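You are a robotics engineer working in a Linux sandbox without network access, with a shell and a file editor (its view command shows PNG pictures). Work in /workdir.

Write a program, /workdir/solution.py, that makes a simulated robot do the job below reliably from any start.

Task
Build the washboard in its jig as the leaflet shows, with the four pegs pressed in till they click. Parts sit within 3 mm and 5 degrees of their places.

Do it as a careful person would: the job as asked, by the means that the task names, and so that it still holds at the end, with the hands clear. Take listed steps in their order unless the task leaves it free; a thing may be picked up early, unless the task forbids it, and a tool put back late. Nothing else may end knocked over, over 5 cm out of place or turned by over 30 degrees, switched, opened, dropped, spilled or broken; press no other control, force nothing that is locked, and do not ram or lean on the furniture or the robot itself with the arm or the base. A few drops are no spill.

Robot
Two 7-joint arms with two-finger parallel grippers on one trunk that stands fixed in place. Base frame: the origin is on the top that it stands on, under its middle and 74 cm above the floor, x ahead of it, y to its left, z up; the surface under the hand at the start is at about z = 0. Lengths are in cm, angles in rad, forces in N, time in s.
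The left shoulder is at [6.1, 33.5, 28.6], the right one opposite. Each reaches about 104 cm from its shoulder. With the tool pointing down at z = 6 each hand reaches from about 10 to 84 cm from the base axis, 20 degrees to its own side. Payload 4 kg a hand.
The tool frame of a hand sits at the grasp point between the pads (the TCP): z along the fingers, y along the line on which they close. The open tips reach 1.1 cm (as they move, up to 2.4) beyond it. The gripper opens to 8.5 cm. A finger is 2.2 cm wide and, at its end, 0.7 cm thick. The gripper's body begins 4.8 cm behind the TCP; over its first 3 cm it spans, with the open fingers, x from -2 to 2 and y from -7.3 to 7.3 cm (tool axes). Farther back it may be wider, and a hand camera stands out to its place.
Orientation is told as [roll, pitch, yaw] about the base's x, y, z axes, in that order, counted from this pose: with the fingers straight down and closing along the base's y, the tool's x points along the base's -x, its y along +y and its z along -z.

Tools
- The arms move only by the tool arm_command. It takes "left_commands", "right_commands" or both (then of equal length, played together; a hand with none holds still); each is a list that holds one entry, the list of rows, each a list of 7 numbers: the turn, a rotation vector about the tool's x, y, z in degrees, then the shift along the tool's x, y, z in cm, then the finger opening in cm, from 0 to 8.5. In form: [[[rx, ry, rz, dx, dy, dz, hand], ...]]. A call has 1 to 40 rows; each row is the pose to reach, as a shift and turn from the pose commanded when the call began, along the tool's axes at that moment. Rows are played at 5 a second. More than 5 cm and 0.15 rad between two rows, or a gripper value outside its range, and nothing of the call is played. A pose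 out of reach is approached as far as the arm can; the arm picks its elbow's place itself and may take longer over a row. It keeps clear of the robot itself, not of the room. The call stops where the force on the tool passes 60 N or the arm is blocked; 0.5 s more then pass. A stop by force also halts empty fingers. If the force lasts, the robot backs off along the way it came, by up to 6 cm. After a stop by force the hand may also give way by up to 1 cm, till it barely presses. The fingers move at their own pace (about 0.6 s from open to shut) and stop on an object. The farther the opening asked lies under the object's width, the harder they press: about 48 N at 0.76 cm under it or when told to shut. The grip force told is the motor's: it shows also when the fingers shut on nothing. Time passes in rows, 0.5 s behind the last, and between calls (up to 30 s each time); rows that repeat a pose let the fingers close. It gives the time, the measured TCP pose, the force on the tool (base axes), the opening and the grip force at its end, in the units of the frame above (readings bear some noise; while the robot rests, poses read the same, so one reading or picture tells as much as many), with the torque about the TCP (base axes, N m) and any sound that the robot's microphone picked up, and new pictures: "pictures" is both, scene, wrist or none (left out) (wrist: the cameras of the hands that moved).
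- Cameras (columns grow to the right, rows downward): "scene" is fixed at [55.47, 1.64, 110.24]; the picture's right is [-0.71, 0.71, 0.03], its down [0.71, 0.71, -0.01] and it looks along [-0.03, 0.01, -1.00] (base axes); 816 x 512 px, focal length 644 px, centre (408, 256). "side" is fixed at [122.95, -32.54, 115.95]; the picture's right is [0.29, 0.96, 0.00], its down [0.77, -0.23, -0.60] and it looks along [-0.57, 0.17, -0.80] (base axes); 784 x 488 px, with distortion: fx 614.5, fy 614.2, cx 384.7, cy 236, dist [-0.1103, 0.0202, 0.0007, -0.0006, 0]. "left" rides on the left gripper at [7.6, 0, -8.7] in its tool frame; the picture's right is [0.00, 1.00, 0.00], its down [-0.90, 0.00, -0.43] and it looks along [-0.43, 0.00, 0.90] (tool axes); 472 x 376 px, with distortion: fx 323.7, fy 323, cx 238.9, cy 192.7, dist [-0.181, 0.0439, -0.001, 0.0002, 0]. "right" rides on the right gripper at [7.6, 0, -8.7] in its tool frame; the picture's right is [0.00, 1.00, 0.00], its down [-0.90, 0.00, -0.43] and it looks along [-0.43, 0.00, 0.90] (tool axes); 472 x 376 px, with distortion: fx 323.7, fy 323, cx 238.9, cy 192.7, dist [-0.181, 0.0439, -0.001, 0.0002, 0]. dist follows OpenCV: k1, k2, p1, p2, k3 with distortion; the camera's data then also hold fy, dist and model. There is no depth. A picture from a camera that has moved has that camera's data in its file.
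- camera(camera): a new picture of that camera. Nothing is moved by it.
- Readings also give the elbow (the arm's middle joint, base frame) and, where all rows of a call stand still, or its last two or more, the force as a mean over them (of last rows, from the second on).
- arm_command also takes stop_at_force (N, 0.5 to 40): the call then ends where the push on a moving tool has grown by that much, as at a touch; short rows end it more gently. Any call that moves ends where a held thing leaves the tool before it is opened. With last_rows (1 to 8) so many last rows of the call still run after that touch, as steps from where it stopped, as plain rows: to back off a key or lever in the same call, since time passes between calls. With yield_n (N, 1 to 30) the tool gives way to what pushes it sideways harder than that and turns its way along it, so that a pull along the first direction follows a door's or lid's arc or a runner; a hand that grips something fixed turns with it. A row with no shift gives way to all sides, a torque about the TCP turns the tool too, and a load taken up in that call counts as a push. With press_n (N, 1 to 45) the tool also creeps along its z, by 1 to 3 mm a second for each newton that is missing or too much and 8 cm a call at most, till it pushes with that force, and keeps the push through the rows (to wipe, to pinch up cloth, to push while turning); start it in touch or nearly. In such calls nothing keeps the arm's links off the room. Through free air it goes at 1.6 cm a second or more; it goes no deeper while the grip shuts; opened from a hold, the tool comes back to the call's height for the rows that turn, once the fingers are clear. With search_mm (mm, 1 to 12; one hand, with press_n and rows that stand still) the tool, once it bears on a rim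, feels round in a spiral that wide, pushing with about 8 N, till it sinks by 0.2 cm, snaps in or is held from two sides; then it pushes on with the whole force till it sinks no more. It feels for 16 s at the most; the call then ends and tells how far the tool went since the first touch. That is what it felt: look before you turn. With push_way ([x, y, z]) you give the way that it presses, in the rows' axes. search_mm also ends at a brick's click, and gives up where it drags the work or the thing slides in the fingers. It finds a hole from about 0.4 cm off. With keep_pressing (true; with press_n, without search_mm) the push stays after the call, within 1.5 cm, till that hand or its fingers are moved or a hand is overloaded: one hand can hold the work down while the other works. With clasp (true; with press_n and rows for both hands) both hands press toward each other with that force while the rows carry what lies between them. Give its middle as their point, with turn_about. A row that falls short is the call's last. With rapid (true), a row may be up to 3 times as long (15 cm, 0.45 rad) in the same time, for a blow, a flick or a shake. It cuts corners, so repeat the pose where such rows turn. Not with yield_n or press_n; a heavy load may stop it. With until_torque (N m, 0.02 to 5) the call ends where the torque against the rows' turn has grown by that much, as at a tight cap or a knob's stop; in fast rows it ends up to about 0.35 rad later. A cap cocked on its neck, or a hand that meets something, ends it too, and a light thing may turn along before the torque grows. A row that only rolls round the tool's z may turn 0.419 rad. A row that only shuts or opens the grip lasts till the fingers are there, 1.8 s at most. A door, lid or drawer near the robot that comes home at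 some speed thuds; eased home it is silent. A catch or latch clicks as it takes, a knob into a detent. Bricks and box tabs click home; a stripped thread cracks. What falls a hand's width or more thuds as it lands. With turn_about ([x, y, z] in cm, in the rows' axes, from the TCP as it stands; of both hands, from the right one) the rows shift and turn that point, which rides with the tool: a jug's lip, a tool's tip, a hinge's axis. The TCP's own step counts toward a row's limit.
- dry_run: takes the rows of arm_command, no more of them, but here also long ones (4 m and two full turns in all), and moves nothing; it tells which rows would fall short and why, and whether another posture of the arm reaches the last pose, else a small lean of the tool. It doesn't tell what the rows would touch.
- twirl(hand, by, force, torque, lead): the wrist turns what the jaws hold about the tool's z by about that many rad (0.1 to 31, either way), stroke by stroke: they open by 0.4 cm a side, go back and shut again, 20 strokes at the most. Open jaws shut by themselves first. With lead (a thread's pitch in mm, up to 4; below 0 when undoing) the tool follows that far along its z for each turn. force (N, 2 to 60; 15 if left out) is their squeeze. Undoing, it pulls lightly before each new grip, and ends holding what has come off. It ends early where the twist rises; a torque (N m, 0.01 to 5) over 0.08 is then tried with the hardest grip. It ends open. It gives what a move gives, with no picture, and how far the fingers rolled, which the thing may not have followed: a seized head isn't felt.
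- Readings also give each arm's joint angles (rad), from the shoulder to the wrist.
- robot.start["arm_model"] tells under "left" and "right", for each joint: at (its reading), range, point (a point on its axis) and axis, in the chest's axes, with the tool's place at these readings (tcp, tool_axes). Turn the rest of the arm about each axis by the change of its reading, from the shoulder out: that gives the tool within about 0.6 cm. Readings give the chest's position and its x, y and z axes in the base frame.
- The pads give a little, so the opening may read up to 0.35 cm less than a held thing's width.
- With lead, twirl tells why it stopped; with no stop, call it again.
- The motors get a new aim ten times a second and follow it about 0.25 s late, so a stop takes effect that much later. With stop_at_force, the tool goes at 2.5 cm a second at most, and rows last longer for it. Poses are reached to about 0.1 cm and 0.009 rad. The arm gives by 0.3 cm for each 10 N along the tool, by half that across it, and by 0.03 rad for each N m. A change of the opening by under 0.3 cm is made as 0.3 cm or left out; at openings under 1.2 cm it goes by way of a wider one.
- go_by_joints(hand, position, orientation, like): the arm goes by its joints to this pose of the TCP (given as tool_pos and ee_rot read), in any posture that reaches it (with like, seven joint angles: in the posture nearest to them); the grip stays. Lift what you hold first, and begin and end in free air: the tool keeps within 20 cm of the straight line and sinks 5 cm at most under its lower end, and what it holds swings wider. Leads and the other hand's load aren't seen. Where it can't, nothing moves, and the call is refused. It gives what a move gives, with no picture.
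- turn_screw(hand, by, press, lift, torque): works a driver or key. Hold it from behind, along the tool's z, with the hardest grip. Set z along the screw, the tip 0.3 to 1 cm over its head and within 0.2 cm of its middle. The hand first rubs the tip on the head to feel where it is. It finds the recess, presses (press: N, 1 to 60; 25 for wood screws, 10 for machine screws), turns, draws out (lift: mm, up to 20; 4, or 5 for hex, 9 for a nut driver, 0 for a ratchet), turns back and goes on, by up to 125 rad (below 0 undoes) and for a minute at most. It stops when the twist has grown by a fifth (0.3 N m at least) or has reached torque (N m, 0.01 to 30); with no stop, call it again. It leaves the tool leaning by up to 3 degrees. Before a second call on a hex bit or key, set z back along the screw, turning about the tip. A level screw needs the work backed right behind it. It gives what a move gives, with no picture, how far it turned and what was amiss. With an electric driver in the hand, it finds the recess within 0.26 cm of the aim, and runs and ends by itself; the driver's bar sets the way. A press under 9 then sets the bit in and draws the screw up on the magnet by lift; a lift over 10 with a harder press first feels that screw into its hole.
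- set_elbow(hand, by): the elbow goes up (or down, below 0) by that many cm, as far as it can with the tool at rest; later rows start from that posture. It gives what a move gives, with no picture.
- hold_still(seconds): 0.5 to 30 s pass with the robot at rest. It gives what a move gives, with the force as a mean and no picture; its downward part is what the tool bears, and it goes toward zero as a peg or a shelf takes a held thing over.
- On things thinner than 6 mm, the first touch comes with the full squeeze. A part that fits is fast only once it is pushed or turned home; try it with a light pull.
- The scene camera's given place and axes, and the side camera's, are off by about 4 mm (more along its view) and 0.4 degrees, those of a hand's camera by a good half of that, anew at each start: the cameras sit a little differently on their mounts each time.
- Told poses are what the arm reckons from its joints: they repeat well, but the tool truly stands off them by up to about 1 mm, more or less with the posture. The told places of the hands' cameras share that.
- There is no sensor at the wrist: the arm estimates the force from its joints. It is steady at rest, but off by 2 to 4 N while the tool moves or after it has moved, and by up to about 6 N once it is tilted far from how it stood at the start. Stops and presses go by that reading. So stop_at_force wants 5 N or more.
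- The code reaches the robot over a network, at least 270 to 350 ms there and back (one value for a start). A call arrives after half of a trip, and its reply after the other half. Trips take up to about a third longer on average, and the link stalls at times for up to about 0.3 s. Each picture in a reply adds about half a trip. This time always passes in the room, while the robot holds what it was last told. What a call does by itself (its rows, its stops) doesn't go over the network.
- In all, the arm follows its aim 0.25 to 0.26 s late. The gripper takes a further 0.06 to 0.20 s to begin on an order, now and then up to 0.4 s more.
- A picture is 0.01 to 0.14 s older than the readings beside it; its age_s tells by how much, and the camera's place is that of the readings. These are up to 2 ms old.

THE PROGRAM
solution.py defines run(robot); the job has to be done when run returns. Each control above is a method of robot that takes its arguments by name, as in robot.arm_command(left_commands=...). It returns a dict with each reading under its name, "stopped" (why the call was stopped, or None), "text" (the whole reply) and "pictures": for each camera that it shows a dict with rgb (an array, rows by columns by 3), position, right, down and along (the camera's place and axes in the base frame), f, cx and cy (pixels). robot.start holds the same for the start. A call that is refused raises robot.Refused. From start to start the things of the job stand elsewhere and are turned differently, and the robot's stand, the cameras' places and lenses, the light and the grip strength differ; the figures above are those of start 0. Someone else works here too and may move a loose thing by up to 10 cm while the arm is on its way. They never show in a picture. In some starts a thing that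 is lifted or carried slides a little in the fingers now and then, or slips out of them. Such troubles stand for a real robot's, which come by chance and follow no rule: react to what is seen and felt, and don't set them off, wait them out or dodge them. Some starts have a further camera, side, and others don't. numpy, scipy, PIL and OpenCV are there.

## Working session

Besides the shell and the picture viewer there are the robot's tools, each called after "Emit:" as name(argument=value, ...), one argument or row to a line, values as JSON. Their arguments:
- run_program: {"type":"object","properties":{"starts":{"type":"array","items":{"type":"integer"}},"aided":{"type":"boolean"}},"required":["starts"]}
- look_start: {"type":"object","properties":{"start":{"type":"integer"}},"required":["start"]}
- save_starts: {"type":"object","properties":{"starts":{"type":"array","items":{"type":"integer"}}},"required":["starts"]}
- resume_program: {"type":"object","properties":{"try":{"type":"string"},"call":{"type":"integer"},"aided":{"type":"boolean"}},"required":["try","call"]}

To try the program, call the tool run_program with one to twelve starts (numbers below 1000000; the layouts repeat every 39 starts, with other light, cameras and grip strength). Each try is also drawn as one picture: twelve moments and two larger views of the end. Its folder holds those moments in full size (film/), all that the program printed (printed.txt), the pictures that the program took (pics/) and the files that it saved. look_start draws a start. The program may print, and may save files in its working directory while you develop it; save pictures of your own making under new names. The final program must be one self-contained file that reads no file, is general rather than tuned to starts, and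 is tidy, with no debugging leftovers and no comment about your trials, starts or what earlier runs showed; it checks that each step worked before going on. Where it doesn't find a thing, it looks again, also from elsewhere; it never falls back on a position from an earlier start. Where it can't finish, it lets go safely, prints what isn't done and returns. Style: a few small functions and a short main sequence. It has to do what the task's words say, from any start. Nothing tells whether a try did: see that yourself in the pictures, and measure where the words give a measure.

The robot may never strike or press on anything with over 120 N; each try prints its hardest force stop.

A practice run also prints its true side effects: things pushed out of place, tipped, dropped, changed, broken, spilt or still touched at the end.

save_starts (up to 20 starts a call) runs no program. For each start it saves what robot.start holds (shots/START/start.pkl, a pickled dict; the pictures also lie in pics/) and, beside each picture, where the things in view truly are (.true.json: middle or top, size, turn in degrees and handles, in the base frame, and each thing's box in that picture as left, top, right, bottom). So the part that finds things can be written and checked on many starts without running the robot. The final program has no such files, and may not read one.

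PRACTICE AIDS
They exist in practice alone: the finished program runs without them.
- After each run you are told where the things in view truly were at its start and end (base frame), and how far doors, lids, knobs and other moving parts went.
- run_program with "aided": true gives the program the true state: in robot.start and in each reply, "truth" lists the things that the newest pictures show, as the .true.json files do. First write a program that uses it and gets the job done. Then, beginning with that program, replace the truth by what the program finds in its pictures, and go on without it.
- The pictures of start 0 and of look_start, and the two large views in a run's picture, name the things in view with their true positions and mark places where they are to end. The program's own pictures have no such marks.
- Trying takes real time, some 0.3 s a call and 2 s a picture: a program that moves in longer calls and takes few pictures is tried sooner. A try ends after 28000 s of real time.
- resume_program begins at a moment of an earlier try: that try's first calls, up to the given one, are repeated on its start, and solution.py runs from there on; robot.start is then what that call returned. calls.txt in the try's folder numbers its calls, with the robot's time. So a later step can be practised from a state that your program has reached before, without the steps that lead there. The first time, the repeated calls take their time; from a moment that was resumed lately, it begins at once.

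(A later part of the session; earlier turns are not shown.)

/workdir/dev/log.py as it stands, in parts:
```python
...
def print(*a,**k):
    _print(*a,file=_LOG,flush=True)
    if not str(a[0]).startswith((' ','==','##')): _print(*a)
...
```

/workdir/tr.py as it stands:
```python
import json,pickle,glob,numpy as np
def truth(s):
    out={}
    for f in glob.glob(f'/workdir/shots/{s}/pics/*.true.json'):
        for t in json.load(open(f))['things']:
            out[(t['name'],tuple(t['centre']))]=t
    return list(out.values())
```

```bash
cd /workdir && sed -n '495,545p' runs/022_start12/log.txt | sed 's/err\[[^]]*\]//; s/q3=.*q7=[-0-9.]*//' | cut -c1-190; echo; grep -h "left the tool" runs/*/log.txt | cut -c1-60; grep -c "left the tool" runs/02[12]*/log.txt | grep -v ":0"; grep -h INHAND runs/022*/log.txt | awk '{for(i=1;i<=NF;i++) if($i=="delta"){gsub(/\[/,"",$(i+1)); if(($(i+1))^2+($(i+3))^2>0.09 || ($(i+6))^2>4) print}}' | cut -c1-150
```

```text
    fit#118 ribbed panel INHAND  views [166] sup 0.46 -> [46.13 0.44 24.31 | -0.6 0.6 89.8] delta [-0.02 0.00 -0.02 | -0.0 0.7 -0.0]
    LOWER ribbed panel to 12.40 False heights [14.98 14.76]
  t826 l n2 [46.03 0.37 30.36 | lean 3.2 0.1 yaw 89.7]  F[1.0, -0.4, -2.2] T[0.19, -0.05, 0.05] gap 0.59/35   
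  t827 l n3 [46.02 0.42 29.93 | lean 3.9 -0.4 yaw 90.1]  F[0.8, -0.1, 1.6] T[-0.02, 0.05, 0.05] gap 0.59/35   
  t829 l n3 [45.94 0.47 29.94 | lean 3.9 -0.3 yaw 89.9]  F[1.7, -0.3, -0.1] T[0.06, 0.07, -0.01] gap 0.59/34   
  t830 l n3 [45.97 0.36 29.87 | lean 3.9 -0.3 yaw 89.9]  F[1.7, -0.7, 0.6] T[0.03, 0.15, 0.02] gap 0.59/35   
    settled miss [ 0.01 -0.03 -0.06 -0.   -0.03  0.01] feet [46.   -6.09 18.09 46.02  7.41 18.15]
  t835 l n29 [46.03 0.50 28.56 | lean 3.4 -0.4 yaw 90.0]  F[1.4, -0.9, 0.0] T[0.2, 0.03, 0.02] gap 0.59/35  {'stop_at_force': 8} stopped in row 21 (left hand): the force on the tool changed 
    fit#119 ribbed panel INHAND  views [167] sup 0.30 -> [46.03 -1.02 23.25 | -6.3 6.1 90.0] delta [0.88 -0.01 -0.00 | -0.1 8.0 -0.1]
    LOWER ribbed panel to 12.40 False heights [13.84 13.78]
  t837 l n3 [45.97 0.39 30.39 | lean 3.8 -0.3 yaw 90.0]  F[1.7, -1.0, -0.8] T[0.17, 0.03, -0.17] gap 0.59/35   
  t839 l n5 [41.95 -2.22 32.57 | lean 4.0 -0.3 yaw 89.6]  F[1.6, -1.1, -0.9] T[0.19, 0.1, -0.06] gap 0.59/35   
  t842 l n7 [49.96 -2.24 32.63 | lean 3.9 -0.0 yaw 89.5]  F[1.0, 0.5, -0.6] T[0.02, 0.05, -0.07] gap 0.59/35   
  t845 l n9 [50.01 11.29 32.62 | lean 4.0 -0.0 yaw 89.5]  F[0.5, -1.3, -0.6] T[0.14, -0.16, -0.01] gap 0.59/34   
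  t848 l n7 [42.03 11.33 32.67 | lean 3.8 -0.3 yaw 90.0]  F[0.7, -2.1, -1.3] T[0.36, -0.03, -0.07] gap 0.59/35   
    fit#120 rail  views [168, 169, 170, 171] sup 0.90 -> [45.98 -6.16 9.50 | -0.0 -0.0 89.9] delta [0.02 0.01 -0.00 | -0.0 -0.0 0.1]
    fit#121 rail  views [168, 169, 170, 171] sup 0.93 -> [46.03 7.33 9.50 | -0.0 -0.0 90.3] delta [-0.01 -0.01 0.00 | -0.0 0.0 0.0]
    fit#122 ribbed panel INHAND  views [172] sup 0.33 -> [42.05 9.86 27.32 | -6.2 5.9 90.2] delta [0.88 0.02 -0.03 | 0.0 8.0 -0.3]
the ribbed panel has turned in the hand
  t853 l n16 [40.05 29.04 18.03 | lean 3.6 -1.5 yaw 95.2]  F[0.5, 0.0, -0.2] T[0.04, -0.15, 0.01] gap 0.59/35   
  t856 l n7 [48.05 29.76 18.06 | lean 3.8 -1.7 yaw 95.2]  F[-0.1, -1.0, -0.5] T[0.13, -0.04, 0.0] gap 0.59/34   
    fit#123 ribbed panel INHAND  views [175] sup 0.31 -> [48.33 28.38 12.73 | -8.4 4.3 94.7] delta [0.84 0.01 -0.00 | 0.3 8.2 0.1]
  t861 l n22 [48.04 29.78 13.21 | lean 4.2 -1.5 yaw 95.2]  F[1.8, -2.2, 0.1] T[0.43, 0.24, 0.06] gap 0.59/34  {'stop_at_force': 6} stopped in row 19 (left hand): the force on the tool change
  t863 l n3 [48.05 29.78 13.21 | lean 3.8 -1.6 yaw 95.2]  F[2.0, -1.0, -0.8] T[0.23, 0.18, 0.02] gap 1.80/0   
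  t865 l n4 [48.03 29.83 19.22 | lean 3.8 -1.7 yaw 95.2]  F[0.6, -1.2, 0.8] T[0.32, 0.02, -0.05] gap 1.80/0   
  t867 l n6 [48.05 29.83 30.07 | lean 3.8 -1.7 yaw 95.2]  F[2.4, -1.3, -0.7] T[0.25, 0.19, -0.15] gap 1.80/0   
  t874 l n31 [41.98 36.09 40.03 | lean -0.2 -0.2 yaw -90.1]  F[0.6, -0.9, 0.0] T[0.13, -0.11, -0.04] gap 1.80/0   
  t876 l n4 [41.98 36.09 40.02 | lean -0.2 -0.1 yaw -90.1]  F[0.8, -0.9, 0.3] T[0.13, -0.09, -0.04] gap 1.80/0   
  t882 l n20 [65.98 28.00 35.99 | lean 0.2 -25.6 yaw -179.9]  F[1.4, -2.0, 1.2] T[0.27, 0.02, -0.02] gap 1.80/0   
  t885 l n11 [61.95 10.03 35.92 | lean 0.1 -17.0 yaw 179.9]  F[1.3, 0.4, 0.0] T[-0.04, 0.06, -0.09] gap 1.80/0   
  t890 l n19 [46.00 8.01 38.03 | lean -0.1 0.1 yaw 80.1]  F[2.3, -1.0, 0.8] T[0.16, 0.21, -0.05] gap 1.80/0   
  t895 l n17 [29.96 20.02 39.93 | lean -0.3 -0.0 yaw -179.8]  F[1.4, -1.6, -0.1] T[0.31, -0.09, 0.0] gap 1.80/0   
  t899 l n16 [42.08 35.97 40.02 | lean 0.0 0.1 yaw -90.2]  F[1.1, -0.9, -0.9] T[0.03, -0.06, -0.18] gap 1.80/0   
  t901 r n4 [41.92 -35.98 40.02 | lean 0.0 0.0 yaw 89.8]  F[0.0, 0.1, 1.5] T[-0.08, -0.04, -0.07] gap 6.51/0   
  t906 r n20 [65.98 -28.00 36.07 | lean 0.1 -25.8 yaw -180.0]  F[0.1, -2.2, 1.3] T[0.27, 0.08, 0.09] gap 6.51/0   
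  t910 r n11 [62.01 -9.99 35.96 | lean 0.0 -17.2 yaw -180.0]  F[-1.1, -0.4, 0.8] T[0.13, -0.23, -0.04] gap 6.51/0   
  t915 r n19 [46.01 -8.00 38.03 | lean -0.1 -0.1 yaw -80.0]  F[0.2, -1.7, -0.6] T[0.15, 0.01, -0.15] gap 6.51/0   
  t920 r n17 [30.00 -19.91 39.96 | lean 0.1 -0.2 yaw -180.0]  F[-1.1, -1.0, 1.4] T[0.19, -0.22, -0.12] gap 6.51/0   
    fit#124 leg  views [176, 177, 178, 179, 180, 181, 182, 183, 184, 185] sup 0.92 -> [65.51 -0.62 1.69 | 0.2 0.2 90.3] delta [0.00 0.02 -0.02 | 0.6 -0.1 0.0]
    fit#125 jig  views [176, 177, 178, 179, 180, 181, 182, 183, 184, 185] sup 0.79 -> [45.96 -3.03 -0.00 | -0.0 -0.0 90.0] delta [0.04 0.01 0.00 | -0.0 -0.0 0.0]
    fit#126 leaflet  views [176, 177, 178, 179, 180, 181, 182, 183, 184, 185] sup 0.53 -> [20.27 -3.83 -0.00 | 0.0 0.0 101.9] delta [0.01 0.00 -0.00 | 0.0 0.0 0.0]
    fit#127 ribbed panel  views [176, 177, 178, 179, 180, 181, 182, 183, 184, 185] sup 0.09 -> [48.22 30.19 7.92 | -1.0 -1.7 95.6] delta [0.12 -0.06 0.00 | 0.0 0.0 0.4]
  t935 r n16 [42.02 -36.06 39.95 | lean 0.1 0.2 yaw 89.9]  F[-0.6, -0.9, 1.3] T[0.13, 0.03, -0.06] gap 6.51/0   
  t937 l n7 [38.03 41.99 40.02 | lean 0.1 -0.3 yaw -67.3]  F[2.1, -0.9, 0.1] T[0.09, 0.16, -0.01] gap 1.80/0   
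  t942 l n20 [62.01 34.07 35.98 | lean 9.9 -23.8 yaw -156.9]  F[0.0, -1.9, 0.3] T[0.45, -0.05, 0.11] gap 1.80/0   
  t946 l n11 [58.03 16.02 35.92 | lean 7.1 -16.0 yaw -156.9]  F[2.4, 1.1, 0.8] T[-0.01, 0.26, -0.08] gap 1.80/0   
  t951 l n19 [42.00 14.02 38.01 | lean -0.2 0.2 yaw 103.2]  F[1.2, -0.2, 0.0] T[0.0, -0.07, 0.05] gap 1.80/0   
  t956 l n17 [26.00 26.02 40.01 | lean -0.1 -0.0 yaw -157.3]  F[1.1, -1.7, 0.1] T[0.43, -0.06, -0.07] gap 1.80/0   
  t960 l n13 [42.10 36.02 40.02 | lean -0.0 0.2 yaw -89.7]  F[-0.1, -0.8, 1.1] T[0.14, -0.18, 0.0] gap 1.80/0   
  t962 r n7 [37.90 -41.99 40.07 | lean -0.0 -0.1 yaw 67.2]  F[-0.1, -1.2, 0.8] T[0.19, 0.05, -0.1] gap 6.51/0   
  t967 r n20 [61.97 -34.01 35.99 | lean -10.2 -23.7 yaw 157.0]  F[0.2, -1.2, 0.8] T[0.25, 0.06, -0.03] gap 6.51/0   

  t132 l n30 [51.22 -2.91 10.75 | lean 0.0 0.0 yaw 112.2] er
  t136 l n10 [55.89 -2.70 10.87 | lean -0.1 -0.0 yaw 94.7] e
  t420 l n24 [52.44 29.00 30.49 | lean 0.1 2.0 yaw 90.1] err
runs/022_start22/log.txt:1
runs/022_start6/log.txt:1
runs/022_start7/log.txt:1
fit#92 head board INHAND views [134] sup 1.00 -> [41.26 -13.53 27.24 | -1.1 0.9 89.9] delta -0.29 0.00 0.17 | 0.1 1.3 0.1]
fit#119 ribbed panel INHAND views [167] sup 0.30 -> [46.03 -1.02 23.25 | -6.3 6.1 90.0] delta 0.88 -0.01 -0.00 | -0.1 8.0 -0.1]
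fit#122 ribbed panel INHAND views [172] sup 0.33 -> [42.05 9.86 27.32 | -6.2 5.9 90.2] delta 0.88 0.02 -0.03 | 0.0 8.0 -0.3]
fit#123 ribbed panel INHAND views [175] sup 0.31 -> [48.33 28.38 12.73 | -8.4 4.3 94.7] delta 0.84 0.01 -0.00 | 0.3 8.2 0.1]
fit#76 rail INHAND views [99] sup 0.80 -> [46.23 -36.17 9.59 | 0.0 -0.1 90.5] delta 0.10 0.01 3.84 | -0.0 -0.3 -0.1]
fit#68 ribbed panel INHAND views [100] sup 0.92 -> [38.28 -7.35 26.97 | 0.5 -0.3 135.6] delta 0.00 -0.00 0.36 | 0.1 -0.2 -0.0]
fit#82 ribbed panel INHAND views [115] sup 0.97 -> [49.13 -0.64 26.77 | -0.2 -0.0 96.1] delta -0.01 0.00 0.60 | 0.0 0.0 0.0]
fit#105 leg INHAND views [148] sup 0.81 -> [42.38 -13.52 21.48 | 0.2 -0.1 95.9] delta 0.01 0.01 0.36 | -0.0 -0.2 -0.1]
```

```bash
cd /workdir && cat > lg.sh <<'E'
#!/bin/bash
# lg.sh RUN_startS 'sedrange' [width]
sed -n "$2" /workdir/runs/$1/log.txt | sed 's/err\[[^]]*\]//; s/q3=.*q7=[-0-9.]*//; s/stopped in row \([0-9]*\) ([a-z]* hand): the force on the tool changed.*/TOUCH \1/; s/views \[[^]]*\]//; s/  */ /g' | cut -c1-${3:-170}
E
chmod +x lg.sh; grep -n "PICK ribbed" runs/022_start12/log.txt; ./lg.sh 022_start12 '/PICK ribbed/,500p' | grep -v " n3 \[" | head -70
```

```text
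381:    PICK ribbed panel left slant 0 [44.21 29.74 7.30 | -1.3 -1.6 95.0] [44.04 29.72 12.73 | lean 0.2 -1.8 yaw 95.0]
 PICK ribbed panel left slant 0 [44.21 29.74 7.30 | -1.3 -1.6 95.0] [44.04 29.72 12.73 | lean 0.2 -1.8 yaw 95.0]
 t683 l n5 [44.08 29.71 19.68 | lean 0.3 -1.5 yaw 94.9] F[0.8, -0.3, 0.9] T[-0.08, -0.07, 0.23] gap 1.80/0 
 fit#98 ribbed panel sup 0.59 -> [44.19 29.73 7.30 | -1.3 -1.6 95.1] delta [-0.02 -0.02 -0.00 | -0.0 0.0 0.1]
 t688 l n18 [44.03 29.71 12.66 | lean 0.1 -1.9 yaw 95.3] F[1.1, -0.8, 0.0] T[0.14, 0.08, -0.16] gap 1.80/0 {'stop_at_force': 10} 
 fit#99 ribbed panel INHAND sup 0.49 -> [44.17 29.75 7.29 | -1.1 -1.4 95.2] delta [-0.11 -0.01 -0.00 | -0.1 0.0 -0.0]
 t692 l n8 [44.03 29.75 16.76 | lean 0.2 -1.8 yaw 95.2] F[0.3, -0.8, -2.1] T[0.0, -0.05, -0.07] gap 0.59/35 {'stop_at_force': 30} 
 fit#100 ribbed panel INHAND sup 0.50 -> [44.18 29.73 11.45 | -1.4 -1.3 95.3] delta [0.03 0.01 -0.03 | -0.0 0.3 -0.1]
 t697 l n17 [42.11 11.32 32.66 | lean 0.2 -0.2 yaw 89.9] F[1.5, -0.7, -0.3] T[0.1, 0.1, 0.02] gap 0.59/35 
 t700 l n7 [50.17 11.29 32.66 | lean 0.2 -0.1 yaw 89.5] F[2.2, -1.1, -0.5] T[0.15, 0.22, -0.09] gap 0.59/35 
 t703 l n9 [50.06 -2.20 32.65 | lean 0.2 -0.1 yaw 89.5] F[0.6, 1.5, -0.8] T[-0.15, -0.08, -0.04] gap 0.59/35 
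 t706 l n7 [42.09 -2.15 32.66 | lean 0.2 -0.2 yaw 89.9] F[1.9, -0.8, 0.6] T[0.16, -0.03, 0.03] gap 0.59/35 
 fit#101 rail sup 0.89 -> [45.97 -6.15 9.50 | -0.0 -0.0 89.9] delta [0.06 0.08 -0.00 | -0.0 -0.0 0.3]
 fit#102 rail sup 0.93 -> [46.02 7.35 9.50 | -0.0 -0.0 90.4] delta [0.06 0.08 -0.00 | 0.0 0.0 0.8]
 fit#103 ribbed panel INHAND sup 0.50 -> [42.09 -2.12 27.33 | -0.1 -0.2 90.0] delta [-0.00 0.00 0.00 | 0.0 -0.0 -0.0]
 t709 l n5 [46.07 0.51 30.46 | lean 0.2 -0.3 yaw 89.9] F[0.8, -0.1, -0.2] T[0.04, 0.02, 0.02] gap 0.59/35 
 fit#104 ribbed panel INHAND sup 0.47 -> [46.05 0.51 25.15 | -0.1 -0.2 90.0] delta [-0.01 0.00 0.01 | -0.0 -0.0 0.0]
 settled miss [-0.02 -0.01 0. -0. -0.01 0.01] feet [45.94 -6.16 18.15 46.02 7.35 18.16]
 t716 l n29 [45.95 0.48 29.72 | lean -0.1 -0.1 yaw 89.7] F[1.5, -1.0, -0.5] T[0.26, 0.04, 0.03] gap 0.59/35 {'stop_at_force': 8} TOUCH 9
 fit#105 ribbed panel INHAND sup 0.47 -> [45.98 0.47 24.43 | -0.5 0.4 89.8] delta [-0.01 -0.00 -0.01 | -0.0 0.3 0.0]
 LOWER ribbed panel to 12.40 False heights [15.02 14.87]
 t718 l n2 [45.95 0.46 30.41 | lean 0.3 -0.0 yaw 89.7] F[0.8, -0.1, -1.8] T[0.09, -0.04, -0.03] gap 0.59/35 
 settled miss [ 0.04 0.02 -0.05 0.02 0.02 0.05] feet [46.01 -6.13 18.09 46.04 7.37 18.19]
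 t729 l n29 [45.96 0.41 29.74 | lean 0.4 -0.2 yaw 89.8] F[1.2, -0.2, 0.3] T[0.01, -0.11, 0.05] gap 0.59/35 {'stop_at_force': 8} TOUCH 7
 fit#106 ribbed panel INHAND sup 0.49 -> [45.95 0.45 24.44 | 0.1 -0.1 89.9] delta [-0.01 0.00 0.01 | -0.0 -0.0 -0.0]
 LOWER ribbed panel to 12.40 False heights [14.97 14.95]
 t730 l n2 [45.96 0.42 30.45 | lean 0.7 -0.1 yaw 89.8] F[0.8, -0.1, -1.0] T[0.11, -0.02, -0.06] gap 0.59/35 
 t732 l n5 [41.98 -2.12 32.64 | lean 0.7 -0.1 yaw 89.8] F[1.2, 0.1, -1.2] T[-0.1, 0.14, 0.01] gap 0.59/35 
 t735 l n7 [50.03 -2.19 32.69 | lean 0.7 -0.1 yaw 89.8] F[0.8, -0.4, -0.3] T[0.09, -0.15, -0.04] gap 0.59/34 
 t738 l n9 [50.09 11.25 32.74 | lean 0.6 -0.3 yaw 89.3] F[1.0, -0.5, 0.2] T[0.24, -0.07, -0.04] gap 0.59/35 
 t741 l n7 [42.10 11.39 32.70 | lean 0.6 -0.3 yaw 89.3] F[1.4, -0.5, -1.2] T[0.15, -0.01, -0.05] gap 0.59/34 
 fit#107 rail sup 0.90 -> [45.99 -6.17 9.50 | -0.0 -0.0 89.8] delta [-0.03 -0.02 0.00 | -0.0 0.0 -0.1]
 fit#108 rail sup 0.87 -> [46.02 7.34 9.50 | -0.0 -0.0 90.3] delta [-0.02 0.00 -0.00 | -0.0 0.0 -0.1]
 fit#109 ribbed panel INHAND sup 0.48 -> [42.11 11.43 27.39 | -0.0 -0.3 89.4] delta [0.01 -0.00 -0.01 | 0.0 0.1 -0.0]
 t745 l n8 [45.98 0.46 30.52 | lean 0.5 -0.2 yaw 89.7] F[1.0, -1.5, -0.2] T[0.36, 0.04, 0.09] gap 0.59/35 
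 fit#110 ribbed panel INHAND sup 0.45 -> [46.00 0.47 25.18 | -0.1 -0.1 89.8] delta [-0.00 0.00 0.00 | -0.0 0.1 0.0]
 settled miss [ 0.03 -0.02 -0.01 0.03 -0.02 -0.05] feet [46.02 -6.18 18.14 46.05 7.32 18.09]
 t755 l n29 [45.99 0.51 29.69 | lean 0.3 -0.1 yaw 89.9] F[0.7, -0.3, -0.1] T[0.18, 0.04, -0.06] gap 0.59/35 {'stop_at_force': 8} TOUCH 9
 fit#111 ribbed panel INHAND sup 0.49 -> [46.00 0.51 24.36 | -0.3 0.4 90.0] delta [-0.02 0.00 0.01 | -0.0 0.2 -0.0]
 LOWER ribbed panel to 12.40 False heights [14.97 14.85]
 t757 l n2 [45.95 0.50 30.40 | lean 0.6 -0.0 yaw 89.9] F[0.9, -1.1, -1.0] T[0.17, -0.06, -0.03] gap 0.59/35 
 settled miss [-0.02 -0.01 -0.08 -0.01 -0.01 0.05] feet [45.87 -6.18 18.07 46.11 7.32 18.19]
 t762 l n29 [45.91 0.38 29.70 | lean 0.7 -0.2 yaw 88.9] F[1.3, -0.8, 0.0] T[0.08, 0.04, 0.0] gap 0.59/35 {'stop_at_force': 8} TOUCH 9
 fit#112 ribbed panel INHAND sup 0.47 -> [45.93 0.40 24.39 | -0.4 0.3 89.0] delta [-0.01 0.00 -0.01 | 0.0 0.5 -0.0]
 LOWER ribbed panel to 12.40 False heights [15. 14.86]
 t764 l n2 [45.95 0.34 30.37 | lean 1.1 -0.1 yaw 88.8] F[-0.1, -1.5, -0.9] T[0.25, -0.15, -0.07] gap 0.59/35 
 settled miss [ 0.02 -0.02 -0.01 -0.03 -0.02 0.01] feet [46.11 -6.19 18.14 45.89 7.31 18.15]
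 t776 l n29 [46.03 0.35 29.71 | lean 1.0 -0.1 yaw 90.7] F[0.5, 0.5, 1.8] T[-0.04, -0.01, -0.07] gap 0.59/35 {'stop_at_force': 8} TOUCH 8
 fit#113 ribbed panel INHAND sup 0.50 -> [46.02 0.39 24.39 | -0.2 0.2 90.9] delta [0.01 -0.00 -0.01 | 0.0 0.1 0.0]
 LOWER ribbed panel to 12.40 False heights [14.98 14.91]
 t778 l n2 [45.99 0.40 30.39 | lean 1.2 0.0 yaw 90.7] F[0.0, -0.9, -1.6] T[0.17, -0.22, 0.02] gap 0.59/35 
 settled miss [-0.19 0.01 -0.06 -0.18 0.01 0.04] feet [45.71 -6.11 18.09 45.75 7.4 18.19]
 t790 l n29 [45.73 0.47 29.71 | lean 1.1 -0.1 yaw 89.7] F[2.0, -0.7, 1.1] T[0.2, 0.12, -0.03] gap 0.59/35 {'stop_at_force': 8} TOUCH 7
 fit#114 ribbed panel INHAND sup 0.49 -> [45.72 0.50 24.41 | -0.2 0.1 89.8] delta [-0.01 -0.00 0.01 | 0.0 0.0 0.0]
 LOWER ribbed panel to 12.40 False heights [14.98 14.91]
 t792 l n2 [45.84 0.44 30.42 | lean 1.7 -0.4 yaw 89.7] F[-0.1, -0.8, -1.5] T[0.19, -0.09, -0.02] gap 0.59/35 
 settled miss [ 0.01 0.01 -0.05 0.02 0.01 0. ] feet [45.92 -6.21 18.09 45.95 7.29 18.15]
 t796 l n29 [45.92 0.39 29.72 | lean 1.2 -0.1 yaw 89.8] F[1.4, -1.8, 1.0] T[0.25, 0.02, 0.09] gap 0.59/35 {'stop_at_force': 8} TOUCH 8
 fit#115 ribbed panel INHAND sup 0.49 -> [45.94 0.44 24.42 | -0.1 -0.0 89.9] delta [0.00 -0.00 -0.00 | 0.0 0.0 -0.0]
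 LOWER ribbed panel to 12.40 False heights [14.98 14.94]
 t798 l n2 [45.93 0.40 30.41 | lean 1.4 -0.1 yaw 89.7] F[0.3, -2.2, -2.3] T[0.36, -0.01, 0.0] gap 0.59/34 
 settled miss [-0.02 -0.01 -0.03 0.02 -0.02 0.05] feet [45.97 -6.28 18.12 46.04 7.22 18.2 ]
 t807 l n30 [46.06 0.21 29.67 | lean 1.4 -0.0 yaw 89.6] F[0.1, -1.4, -1.0] T[0.28, -0.1, -0.04] gap 0.59/35 {'stop_at_force': 8} TOUCH 10
 fit#116 ribbed panel INHAND sup 0.49 -> [46.03 0.22 24.36 | -1.1 1.2 89.6] delta [-0.08 -0.00 0.00 | 0.0 1.5 0.0]
 LOWER ribbed panel to 12.40 False heights [15.09 14.73]
 t808 l n2 [46.03 0.25 30.24 | lean 1.7 -0.2 yaw 89.6] F[1.1, 0.0, -0.4] T[0.09, -0.01, -0.02] gap 0.59/35 
 settled miss [-0.02 0.01 -0.01 -0.01 0.01 0.06] feet [46.06 -6.21 18.13 46.1 7.29 18.21]
 t817 l n30 [46.08 0.27 29.71 | lean 2.8 -0.1 yaw 89.7] F[1.0, -0.8, 1.7] T[0.11, -0.09, 0.0] gap 0.59/35 {'stop_at_force': 8} TOUCH 8
 fit#117 ribbed panel INHAND sup 0.48 -> [46.10 0.32 24.39 | 0.0 -0.0 89.7] delta [-0.01 0.00 0.01 | -0.0 0.0 0.0]
 LOWER ribbed panel to 12.40 False heights [14.96 14.93]
 t819 l n2 [46.04 0.30 30.39 | lean 3.0 -0.0 yaw 89.7] F[-0.3, -1.0, -0.4] T[0.16, -0.15, -0.19] gap 0.59/35 
```

```bash
cd /workdir && python3 -c "
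from tr import truth
print([(t['name'],t['centre'],t['yaw'],t['tilt']) for t in truth(12) if t['name'] in ('ribbed panel','head board')])"; grep -h "ribbed panel.*\(BEST\)\|STOCK ribbed" runs/022_start*/log.txt | cut -c1-150 | head -30; python3 showfit.py 1.6 0 022/12:97@0 022/12:98 022/12:100 022/12:104
```

```text
[('head board', [52.3, 29.6, 7.3], 95.0, 2), ('ribbed panel', [44.1, 28.9, 7.3], 95.0, 0)]
  STOCK ribbed panel False [18.40 16.25 7.25 | 0.0 0.1 140.4]
    fit#74 ribbed panel BEST views [105, 106] sup 0.88 -> [18.43 16.24 7.25 | -0.0 0.0 140.6] delta [-0.03 -0.01 0.00 | -0.1 -0.0 0.2]
  STOCK ribbed panel True [39.48 -2.27 9.46 | 0.0 0.0 134.8]
  STOCK ribbed panel True [39.48 -2.27 9.46 | 0.0 0.0 134.8]
  STOCK ribbed panel True [39.48 -2.27 9.46 | 0.0 0.0 134.8]
  STOCK ribbed panel True [39.48 -2.27 9.46 | 0.0 0.0 134.8]
  STOCK ribbed panel True [39.48 -2.27 9.46 | 0.0 0.0 134.8]
  STOCK ribbed panel False [44.28 28.19 7.30 | -0.3 -0.3 96.1]
    fit#78 ribbed panel BEST views [109, 110] sup 0.91 -> [44.27 28.17 7.31 | -0.1 -0.2 96.1] delta [-0.01 0.01 0.02 | 0.2 0.0 0.0]
  STOCK ribbed panel True [44.81 -8.17 9.45 | -0.0 -0.0 -100.6]
  STOCK ribbed panel True [44.81 -8.17 9.45 | -0.0 -0.0 -100.6]
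  STOCK ribbed panel True [44.81 -8.17 9.45 | -0.0 -0.0 -100.6]
  STOCK ribbed panel False [44.00 30.62 7.29 | -0.5 -0.7 95.5]
  STOCK ribbed panel False [44.00 30.61 7.29 | -0.6 -0.7 95.5]
  STOCK ribbed panel False [44.02 30.64 7.29 | -0.5 -0.6 95.5]
    fit#97 ribbed panel BEST views [140, 141] sup 0.42 -> [44.21 29.74 7.30 | -1.3 -1.6 95.0] delta [-0.91 -0.10 0.01 | -1.2 0.0 -0.5]
  STOCK ribbed panel False [39.97 23.76 7.31 | 1.4 4.9 153.5]
    fit#131 ribbed panel BEST views [196, 197] sup 0.32 -> [40.30 24.81 7.23 | 2.1 5.7 161.3] delta [0.17 -1.09 -0.01 | 0.5 -0.1 7.8]
  STOCK ribbed panel False [43.96 29.00 7.30 | 0.2 0.2 90.3]
    fit#62 ribbed panel BEST views [91, 92] sup 0.83 -> [43.94 29.05 7.30 | -0.0 -0.0 89.9] delta [0.06 0.02 0.00 | -0.2 -0.0 -0.3]
  STOCK ribbed panel True [45.87 0.77 9.44 | 0.0 0.0 90.0]
  STOCK ribbed panel True [45.87 0.77 9.44 | 0.0 0.0 90.0]
  STOCK ribbed panel True [45.87 0.77 9.44 | 0.0 0.0 90.0]
  STOCK ribbed panel False [43.97 28.95 7.30 | 0.0 -0.0 -90.0]
  STOCK ribbed panel False [43.95 28.97 7.30 | -0.1 0.1 -90.0]
  STOCK ribbed panel False [43.94 28.97 7.30 | -0.0 0.0 -90.1]
  STOCK ribbed panel False [43.93 28.92 7.30 | 0.1 -0.1 -90.1]
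  STOCK ribbed panel False [17.64 16.24 7.31 | 0.0 -0.0 -45.1]
    fit#62 ribbed panel BEST views [91, 92] sup 0.84 -> [17.69 16.19 7.33 | -0.1 0.0 -45.0] delta [0.07 -0.00 0.02 | -0.1 0.0 0.1]
  STOCK ribbed panel True [39.00 -2.64 9.45 | 0.0 0.0 135.0]
```

View /workdir/v/a.png

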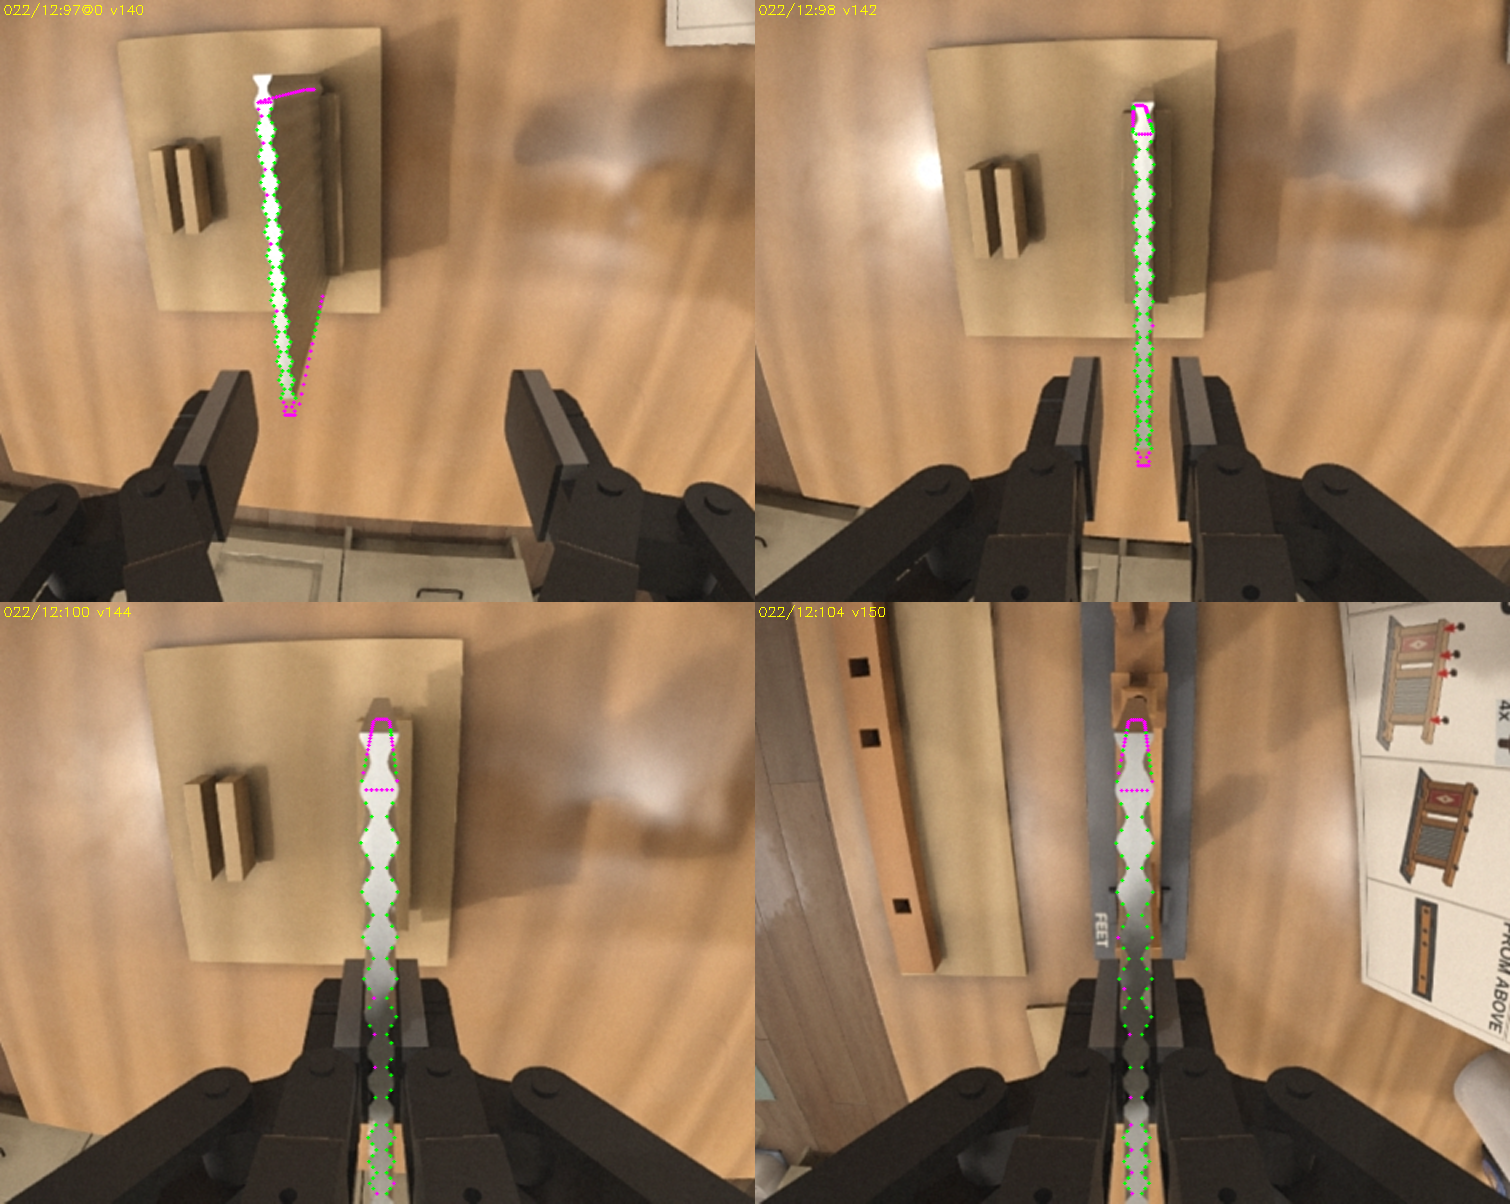

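```bash
cd /workdir && for s in 6 0 5 11; do echo "=== $s"; awk '/#### put_in leg/{n++} n>=2' runs/022_start$s/log.txt | awk '/#### put_in leg/{buf=""} {buf=buf"\n"$0} END{print buf}' | sed '/find_pegs/,$d' | grep "PICK\|settled\|LOWER\|fit#.* hole" | sed 's/views \[[^]]*\]//; s/  */ /g' | cut -c1-140 | head -34; done
```

```text
=== 6
 PICK leg right slant 0 [66.14 -2.87 1.62 | -0.4 -0.3 94.3] [66.13 -2.87 3.27 | lean -0.0 -0.4 yaw 94.3]
 fit#91 hole sup 0.72 -> [46.76 -17.15 17.90 | 0.0 -0.0 95.2] delta [-0.04 -0.05 -0.00 | 0.0 -0.0 -0.0]
 fit#92 hole sup 0.75 -> [46.08 -9.95 17.90 | 0.0 -0.0 95.9] delta [-0.01 -0.05 -0.00 | -0.0 -0.0 -0.0]
 fit#93 hole sup 0.75 -> [45.53 -4.98 17.90 | 0.0 -0.0 96.6] delta [-0.01 -0.05 -0.00 | -0.0 -0.0 -0.0]
 fit#94 hole sup 1.00 -> [44.14 8.48 17.90 | 0.0 -0.0 96.1] delta [0.03 -0.05 -0.00 | -0.0 0.0 -0.0]
 settled miss [ 0.01 0.06 0.03 0.01 0.06 -0.08] feet [ 46.79 -17.06 18.18 44.16 8.51 18.07]
 LOWER leg to 1.40 True heights [1.4 1.35 1.32 1.22]
 LOWER leg to 0.00 False heights [ 0.48 0.33 0.23 -0.06]
 settled miss [-0.04 0.01 0.06 0.01 0.02 0.01] feet [ 46.74 -17.11 18.21 44.16 8.46 18.16]
 LOWER leg to 1.40 True heights [1.3 1.3 1.3 1.31]
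 LOWER leg to 0.00 False heights [0.28 0.32 0.35 0.43]
 fit#101 hole sup 1.00 -> [46.78 -17.15 17.90 | 0.0 -0.0 95.2] delta [0.00 -0.02 -0.00 | 0.0 0.0 -0.0]
 fit#102 hole sup 0.88 -> [46.11 -9.91 17.90 | 0.0 -0.0 95.9] delta [0.04 -0.03 -0.00 | 0.0 0.0 -0.0]
 fit#103 hole sup 0.91 -> [45.56 -4.96 17.90 | 0.0 -0.0 96.6] delta [0.02 -0.03 -0.00 | 0.0 0.0 -0.0]
 fit#104 hole sup 0.90 -> [44.19 8.49 17.90 | 0.0 -0.0 96.1] delta [0.01 -0.04 -0.00 | 0.0 0.0 -0.0]
 settled miss [ 0.03 -0.01 -0.02 -0.02 -0.01 0.01] feet [ 46.83 -17.11 18.13 44.18 8.46 18.15]
 LOWER leg to 1.40 True heights [1.22 1.2 1.19 1.16]
 LOWER leg to 0.00 False heights [0.31 0.32 0.33 0.35]
 settled miss [-0.02 -0.03 -0. -0.03 -0.03 -0.07] feet [ 46.66 -17.14 18.14 44.25 8.45 18.08]
 LOWER leg to 1.40 True heights [1.23 1.24 1.25 1.29]
 LOWER leg to 0.00 False heights [0.32 0.34 0.36 0.4 ]
 settled miss [ 0. 0. -0.06 0. 0. -0.1 ] feet [ 46.92 -17.09 18.08 44.12 8.46 18.05]
 LOWER leg to 1.40 True heights [1.34 1.34 1.33 1.32]
 LOWER leg to 0.00 False heights [0.33 0.34 0.34 0.34]
 settled miss [ 0.02 0. 0.03 -0.01 -0. 0.01] feet [ 46.73 -17.06 18.18 44.09 8.51 18.16]
 LOWER leg to 1.40 True heights [1.23 1.25 1.27 1.31]
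 LOWER leg to 0.00 False heights [0.31 0.34 0.36 0.43]
 settled miss [ 0.03 0.01 0.03 -0.09 -0. -0.02] feet [ 46.75 -17.15 18.18 44.03 8.41 18.12]
 LOWER leg to 1.40 True heights [1.23 1.2 1.19 1.14]
 LOWER leg to 0.00 True heights [-0.13 -0.12 -0.11 -0.1 ]
=== 0
 PICK leg right slant 0 [48.97 5.10 1.75 | 0.1 0.3 131.2] [48.98 5.11 3.40 | lean -0.2 0.2 yaw 131.2]
 fit#89 hole sup 1.00 -> [52.84 -15.77 17.90 | 0.0 -0.0 134.8] delta [-0.04 -0.01 -0.00 | -0.0 -0.0 -0.0]
 fit#90 hole sup 1.00 -> [47.73 -10.64 17.90 | 0.0 -0.0 135.1] delta [-0.00 0.02 -0.00 | -0.0 -0.0 -0.0]
 fit#91 hole sup 1.00 -> [44.21 -7.11 17.91 | 0.0 -0.0 134.9] delta [-0.08 -0.02 0.00 | -0.0 0.0 0.0]
 fit#92 hole sup 1.00 -> [34.67 2.44 17.91 | 0.0 -0.0 134.6] delta [-0.04 -0.01 -0.00 | -0.0 -0.0 -0.0]
 settled miss [-0.01 -0. -0.04 -0.02 -0.01 -0.05] feet [ 52.82 -15.75 18.12 34.65 2.43 18.11]
 LOWER leg to 1.40 True heights [1.29 1.28 1.28 1.27]
 LOWER leg to 0.00 False heights [0.31 0.35 0.38 0.46]
 settled miss [-0.01 -0.01 0.02 -0.02 -0.01 -0.06] feet [ 52.82 -15.75 18.18 34.65 2.43 18.1 ]
 LOWER leg to 1.40 False heights [1.75 1.62 1.54 1.3 ]
 fit#98 hole sup 1.00 -> [52.84 -15.76 17.90 | 0.0 -0.0 134.8] delta [0.00 -0.00 -0.00 | -0.0 0.0 -0.0]
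 fit#99 hole sup 1.00 -> [47.74 -10.66 17.90 | 0.0 -0.0 135.1] delta [-0.02 0.01 0.00 | -0.0 -0.0 0.0]
 fit#100 hole sup 1.00 -> [44.21 -7.13 17.91 | 0.0 -0.0 134.9] delta [-0.01 0.01 0.00 | -0.0 0.0 0.0]
 fit#101 hole sup 1.00 -> [34.66 2.45 17.90 | 0.0 -0.0 134.6] delta [0.01 -0.00 -0.00 | -0.0 -0.0 -0.0]
 settled miss [-0.03 -0.03 -0.05 -0.02 -0.01 0.02] feet [ 52.8 -15.78 18.1 34.65 2.42 18.17]
 LOWER leg to 1.40 False heights [1.66 1.67 1.68 1.7 ]
 settled miss [-0.06 -0.03 0.07 0.03 0.05 -0.05] feet [ 52.69 -15.87 18.23 34.76 2.55 18.11]
 LOWER leg to 1.40 False heights [0.8 1.09 1.29 1.82]
 settled miss [-0.01 -0.02 0.01 -0.01 -0.02 0.02] feet [ 52.9 -15.69 18.16 34.61 2.36 18.18]
 LOWER leg to 1.40 True heights [1.15 1.2 1.23 1.32]
 LOWER leg to 0.00 False heights [0.33 0.36 0.39 0.47]
 settled miss [ 0.01 -0.01 0.03 0.01 -0.02 0.01] feet [ 52.75 -15.79 18.18 34.58 2.39 18.17]
 LOWER leg to 1.40 True heights [1.23 1.22 1.22 1.21]
 LOWER leg to 0.00 False heights [0.32 0.36 0.39 0.47]
 settled miss [-0.09 -0.11 0.05 -0.03 -0.06 0.05] feet [ 52.72 -15.96 18.21 34.61 2.28 18.21]
 LOWER leg to 1.40 True heights [1.27 1.27 1.27 1.27]
 LOWER leg to 0.00 False heights [0.35 0.37 0.39 0.43]
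 settled miss [-0.01 0.01 -0.01 0.01 0.03 0. ] feet [ 52.89 -15.82 18.15 34.75 2.39 18.16]
 LOWER leg to 1.40 False heights [1.7 1.75 1.78 1.87]
 settled miss [-0.05 -0.04 0.01 0.02 0.03 -0.04] feet [ 52.88 -15.77 18.17 34.79 2.49 18.11]
 LOWER leg to 1.40 False heights [1.73 1.73 1.73 1.74]
 settled miss [ 0. 0.02 -0. -0.04 -0.02 0.01] feet [ 52.86 -15.64 18.15 34.66 2.51 18.16]
 LOWER leg to 1.40 True heights [1.25 1.26 1.27 1.3 ]
 LOWER leg to 0.00 False heights [0.35 0.39 0.42 0.49]
=== 5
 PICK leg left slant 0 [57.65 7.22 1.79 | 0.5 1.2 132.0] [57.67 7.24 3.45 | lean -0.7 0.8 yaw 132.0]
 fit#77 hole sup 0.63 -> [52.49 -15.95 17.90 | -0.0 -0.0 134.8] delta [-0.00 -0.03 0.00 | -0.0 0.0 0.0]
 fit#78 hole sup 0.99 -> [47.39 -10.89 17.90 | -0.0 -0.0 135.5] delta [-0.03 -0.02 0.00 | 0.0 0.0 0.0]
 fit#79 hole sup 0.83 -> [43.80 -7.27 17.90 | -0.0 -0.0 135.1] delta [0.02 -0.02 0.00 | 0.0 -0.0 0.0]
 fit#80 hole sup 1.00 -> [34.28 2.23 17.90 | -0.0 -0.0 135.0] delta [0.05 -0.02 0.00 | 0.0 0.0 0.0]
 settled miss [-0.01 0.02 -0.06 -0.01 0.02 0.05] feet [ 52.45 -15.92 18.1 34.27 2.24 18.21]
 LOWER leg to 1.40 True heights [1.17 1.2 1.22 1.27]
 LOWER leg to 0.00 False heights [0.39 0.45 0.49 0.6 ]
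 settled miss [ 0.05 0.03 -0.01 0.02 -0.01 0.01] feet [ 52.52 -15.91 18.14 34.3 2.21 18.17]
 LOWER leg to 1.40 True heights [1.32 1.31 1.3 1.28]
 LOWER leg to 0.00 False heights [0.61 0.53 0.47 0.31]
 fit#87 hole sup 1.00 -> [52.48 -15.97 17.90 | -0.0 -0.0 134.8] delta [-0.01 0.02 0.00 | -0.0 -0.0 0.0]
 fit#88 hole sup 1.00 -> [47.39 -10.89 17.90 | -0.0 -0.0 135.5] delta [0.01 0.00 0.00 | -0.0 0.0 0.0]
 fit#89 hole sup 1.00 -> [43.83 -7.29 17.90 | -0.0 -0.0 135.1] delta [-0.03 -0.00 0.00 | -0.0 -0.0 0.0]
 fit#90 hole sup 1.00 -> [34.29 2.21 17.90 | -0.0 -0.0 135.0] delta [-0.01 0.00 0.00 | 0.0 0.0 0.0]
 settled miss [ 0.03 0.03 0.02 -0.05 -0.05 0.03] feet [ 52.49 -15.93 18.17 34.24 2.17 18.18]
 LOWER leg to 1.40 True heights [1.18 1.21 1.23 1.27]
 LOWER leg to 0.00 False heights [0.44 0.48 0.51 0.58]
 settled miss [0.01 0.01 0.03 0.02 0.02 0.07] feet [ 52.39 -16.03 18.19 34.37 2.29 18.23]
 LOWER leg to 1.40 True heights [1.17 1.19 1.2 1.24]
 LOWER leg to 0.00 False heights [0.45 0.48 0.5 0.56]
 settled miss [ 0.02 0.01 -0.08 0.01 0.01 -0.02] feet [ 52.57 -15.86 18.08 34.24 2.16 18.13]
 LOWER leg to 1.40 True heights [1.2 1.24 1.27 1.33]
 LOWER leg to 0.00 False heights [0.43 0.46 0.48 0.53]
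 settled miss [-0.01 -0.01 -0.01 -0.02 -0.02 -0.11] feet [ 52.36 -15.99 18.14 34.18 2.17 18.04]
 LOWER leg to 1.40 True heights [1.35 1.33 1.31 1.26]
 LOWER leg to 0.00 False heights [0.49 0.51 0.52 0.54]
 settled miss [-0.03 0.01 -0.02 0. 0.04 -0.07] feet [ 52.41 -16.04 18.14 34.27 2.16 18.08]
 LOWER leg to 1.40 True heights [1.24 1.25 1.26 1.28]
 LOWER leg to 0.00 False heights [0.4 0.44 0.47 0.55]
 settled miss [-0.01 -0.02 0.02 0.03 0.02 -0.06] feet [ 52.53 -16.05 18.18 34.4 2.17 18.1 ]
 LOWER leg to 1.40 False heights [0.92 1.18 1.36 1.86]
 settled miss [ 0.01 0.02 0.01 -0.01 0.01 -0.05] feet [ 52.57 -15.91 18.17 34.39 2.25 18.1 ]
 LOWER leg to 1.40 True heights [1.31 1.34 1.36 1.41]
=== 11
 PICK leg right slant 0 [62.81 -3.87 1.80 | -0.2 -0.1 85.3] [62.80 -3.87 3.46 | lean -0.1 -0.1 yaw 85.3]
 fit#164 hole sup 1.00 -> [48.17 10.39 17.91 | 0.0 -0.0 -100.3] delta [0.05 0.01 0.00 | 0.0 0.0 0.0]
 fit#165 hole sup 0.66 -> [46.85 3.33 17.91 | 0.0 -0.0 -101.7] delta [0.11 -0.05 0.00 | 0.0 0.0 0.0]
 fit#166 hole sup 0.83 -> [45.92 -1.59 17.90 | 0.0 -0.0 -100.0] delta [0.05 -0.07 0.00 | 0.0 0.0 0.0]
 fit#167 hole sup 1.00 -> [43.46 -14.87 17.90 | 0.0 -0.0 -101.5] delta [0.10 -0.07 0.00 | 0.0 0.0 0.0]
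 settled miss [ 0.04 -0.04 0.01 -0.03 -0.03 -0.06] feet [ 48.21 10.36 18.17 43.42 -14.89 18.1 ]
 LOWER leg to 1.40 True heights [1.37 1.37 1.36 1.35]
 LOWER leg to 0.00 False heights [0.43 0.46 0.49 0.55]
 settled miss [ 0.09 0.03 -0.03 0.01 0.04 0.04] feet [ 48.26 10.43 18.12 43.46 -14.82 18.19]
 LOWER leg to 1.40 True heights [1.25 1.27 1.28 1.31]
 LOWER leg to 0.00 False heights [0.39 0.44 0.47 0.56]
 fit#174 hole sup 0.74 -> [48.16 10.42 17.91 | 0.0 -0.0 -100.3] delta [-0.03 -0.02 0.00 | -0.0 0.0 0.0]
 fit#175 hole sup 1.00 -> [46.88 3.34 17.91 | 0.0 -0.0 -101.7] delta [-0.02 0.02 0.00 | -0.0 -0.0 0.0]
 fit#176 hole sup 1.00 -> [45.95 -1.58 17.91 | 0.0 -0.0 -100.0] delta [-0.01 0.03 0.00 | -0.0 0.0 0.0]
 fit#177 hole sup 1.00 -> [43.45 -14.86 17.90 | 0.0 -0.0 -101.5] delta [-0.01 -0.01 -0.00 | -0.0 0.0 0.0]
 settled miss [ 0.01 0.01 0.04 -0.02 0.01 0.1 ] feet [ 48.19 10.42 18.19 43.44 -14.84 18.26]
 LOWER leg to 1.40 True heights [1.22 1.22 1.23 1.24]
 LOWER leg to 0.00 False heights [0.38 0.43 0.46 0.55]
 settled miss [-0.01 0.06 0.04 -0.02 0.06 -0.06] feet [ 48.29 10.45 18.2 43.36 -14.77 18.1 ]
 LOWER leg to 1.40 False heights [1.74 1.71 1.69 1.63]
 settled miss [ 0.01 0.01 -0.05 0.01 0.01 -0.03] feet [ 48.07 10.44 18.11 43.54 -14.86 18.13]
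 LOWER leg to 1.40 False heights [0.87 1.19 1.42 2.03]
 settled miss [ 0.06 0.04 0.04 -0.02 0.05 0.07] feet [ 48.31 10.38 18.2 43.52 -14.87 18.22]
 LOWER leg to 1.40 False heights [1.91 1.89 1.87 1.82]
 settled miss [-0.05 0.02 0.05 0.04 0.01 0.01] feet [ 48.22 10.47 18.21 43.59 -14.81 18.17]
 LOWER leg to 1.40 False heights [0.85 1.13 1.32 1.85]
 settled miss [-0.07 -0. -0.06 0.04 -0.03 0.06] feet [ 48.12 10.51 18.1 43.52 -14.78 18.22]
 LOWER leg to 1.40 False heights [0.9 1.18 1.38 1.91]
 settled miss [ 0. -0.01 0.03 -0. -0.01 0.04] feet [ 48.1 10.47 18.18 43.38 -14.79 18.19]
 LOWER leg to 1.40 True heights [1.23 1.25 1.27 1.31]
 LOWER leg to 0.00 False heights [-0.07 0.1 0.22 0.54]
 settled miss [-0.04 0. -0.06 -0.1 0.01 -0.03] feet [ 48.05 10.38 18.1 43.27 -14.87 18.12]
 LOWER leg to 1.40 True heights [1.24 1.27 1.28 1.33]
 LOWER leg to 0.00 False heights [0.44 0.46 0.48 0.53]
```

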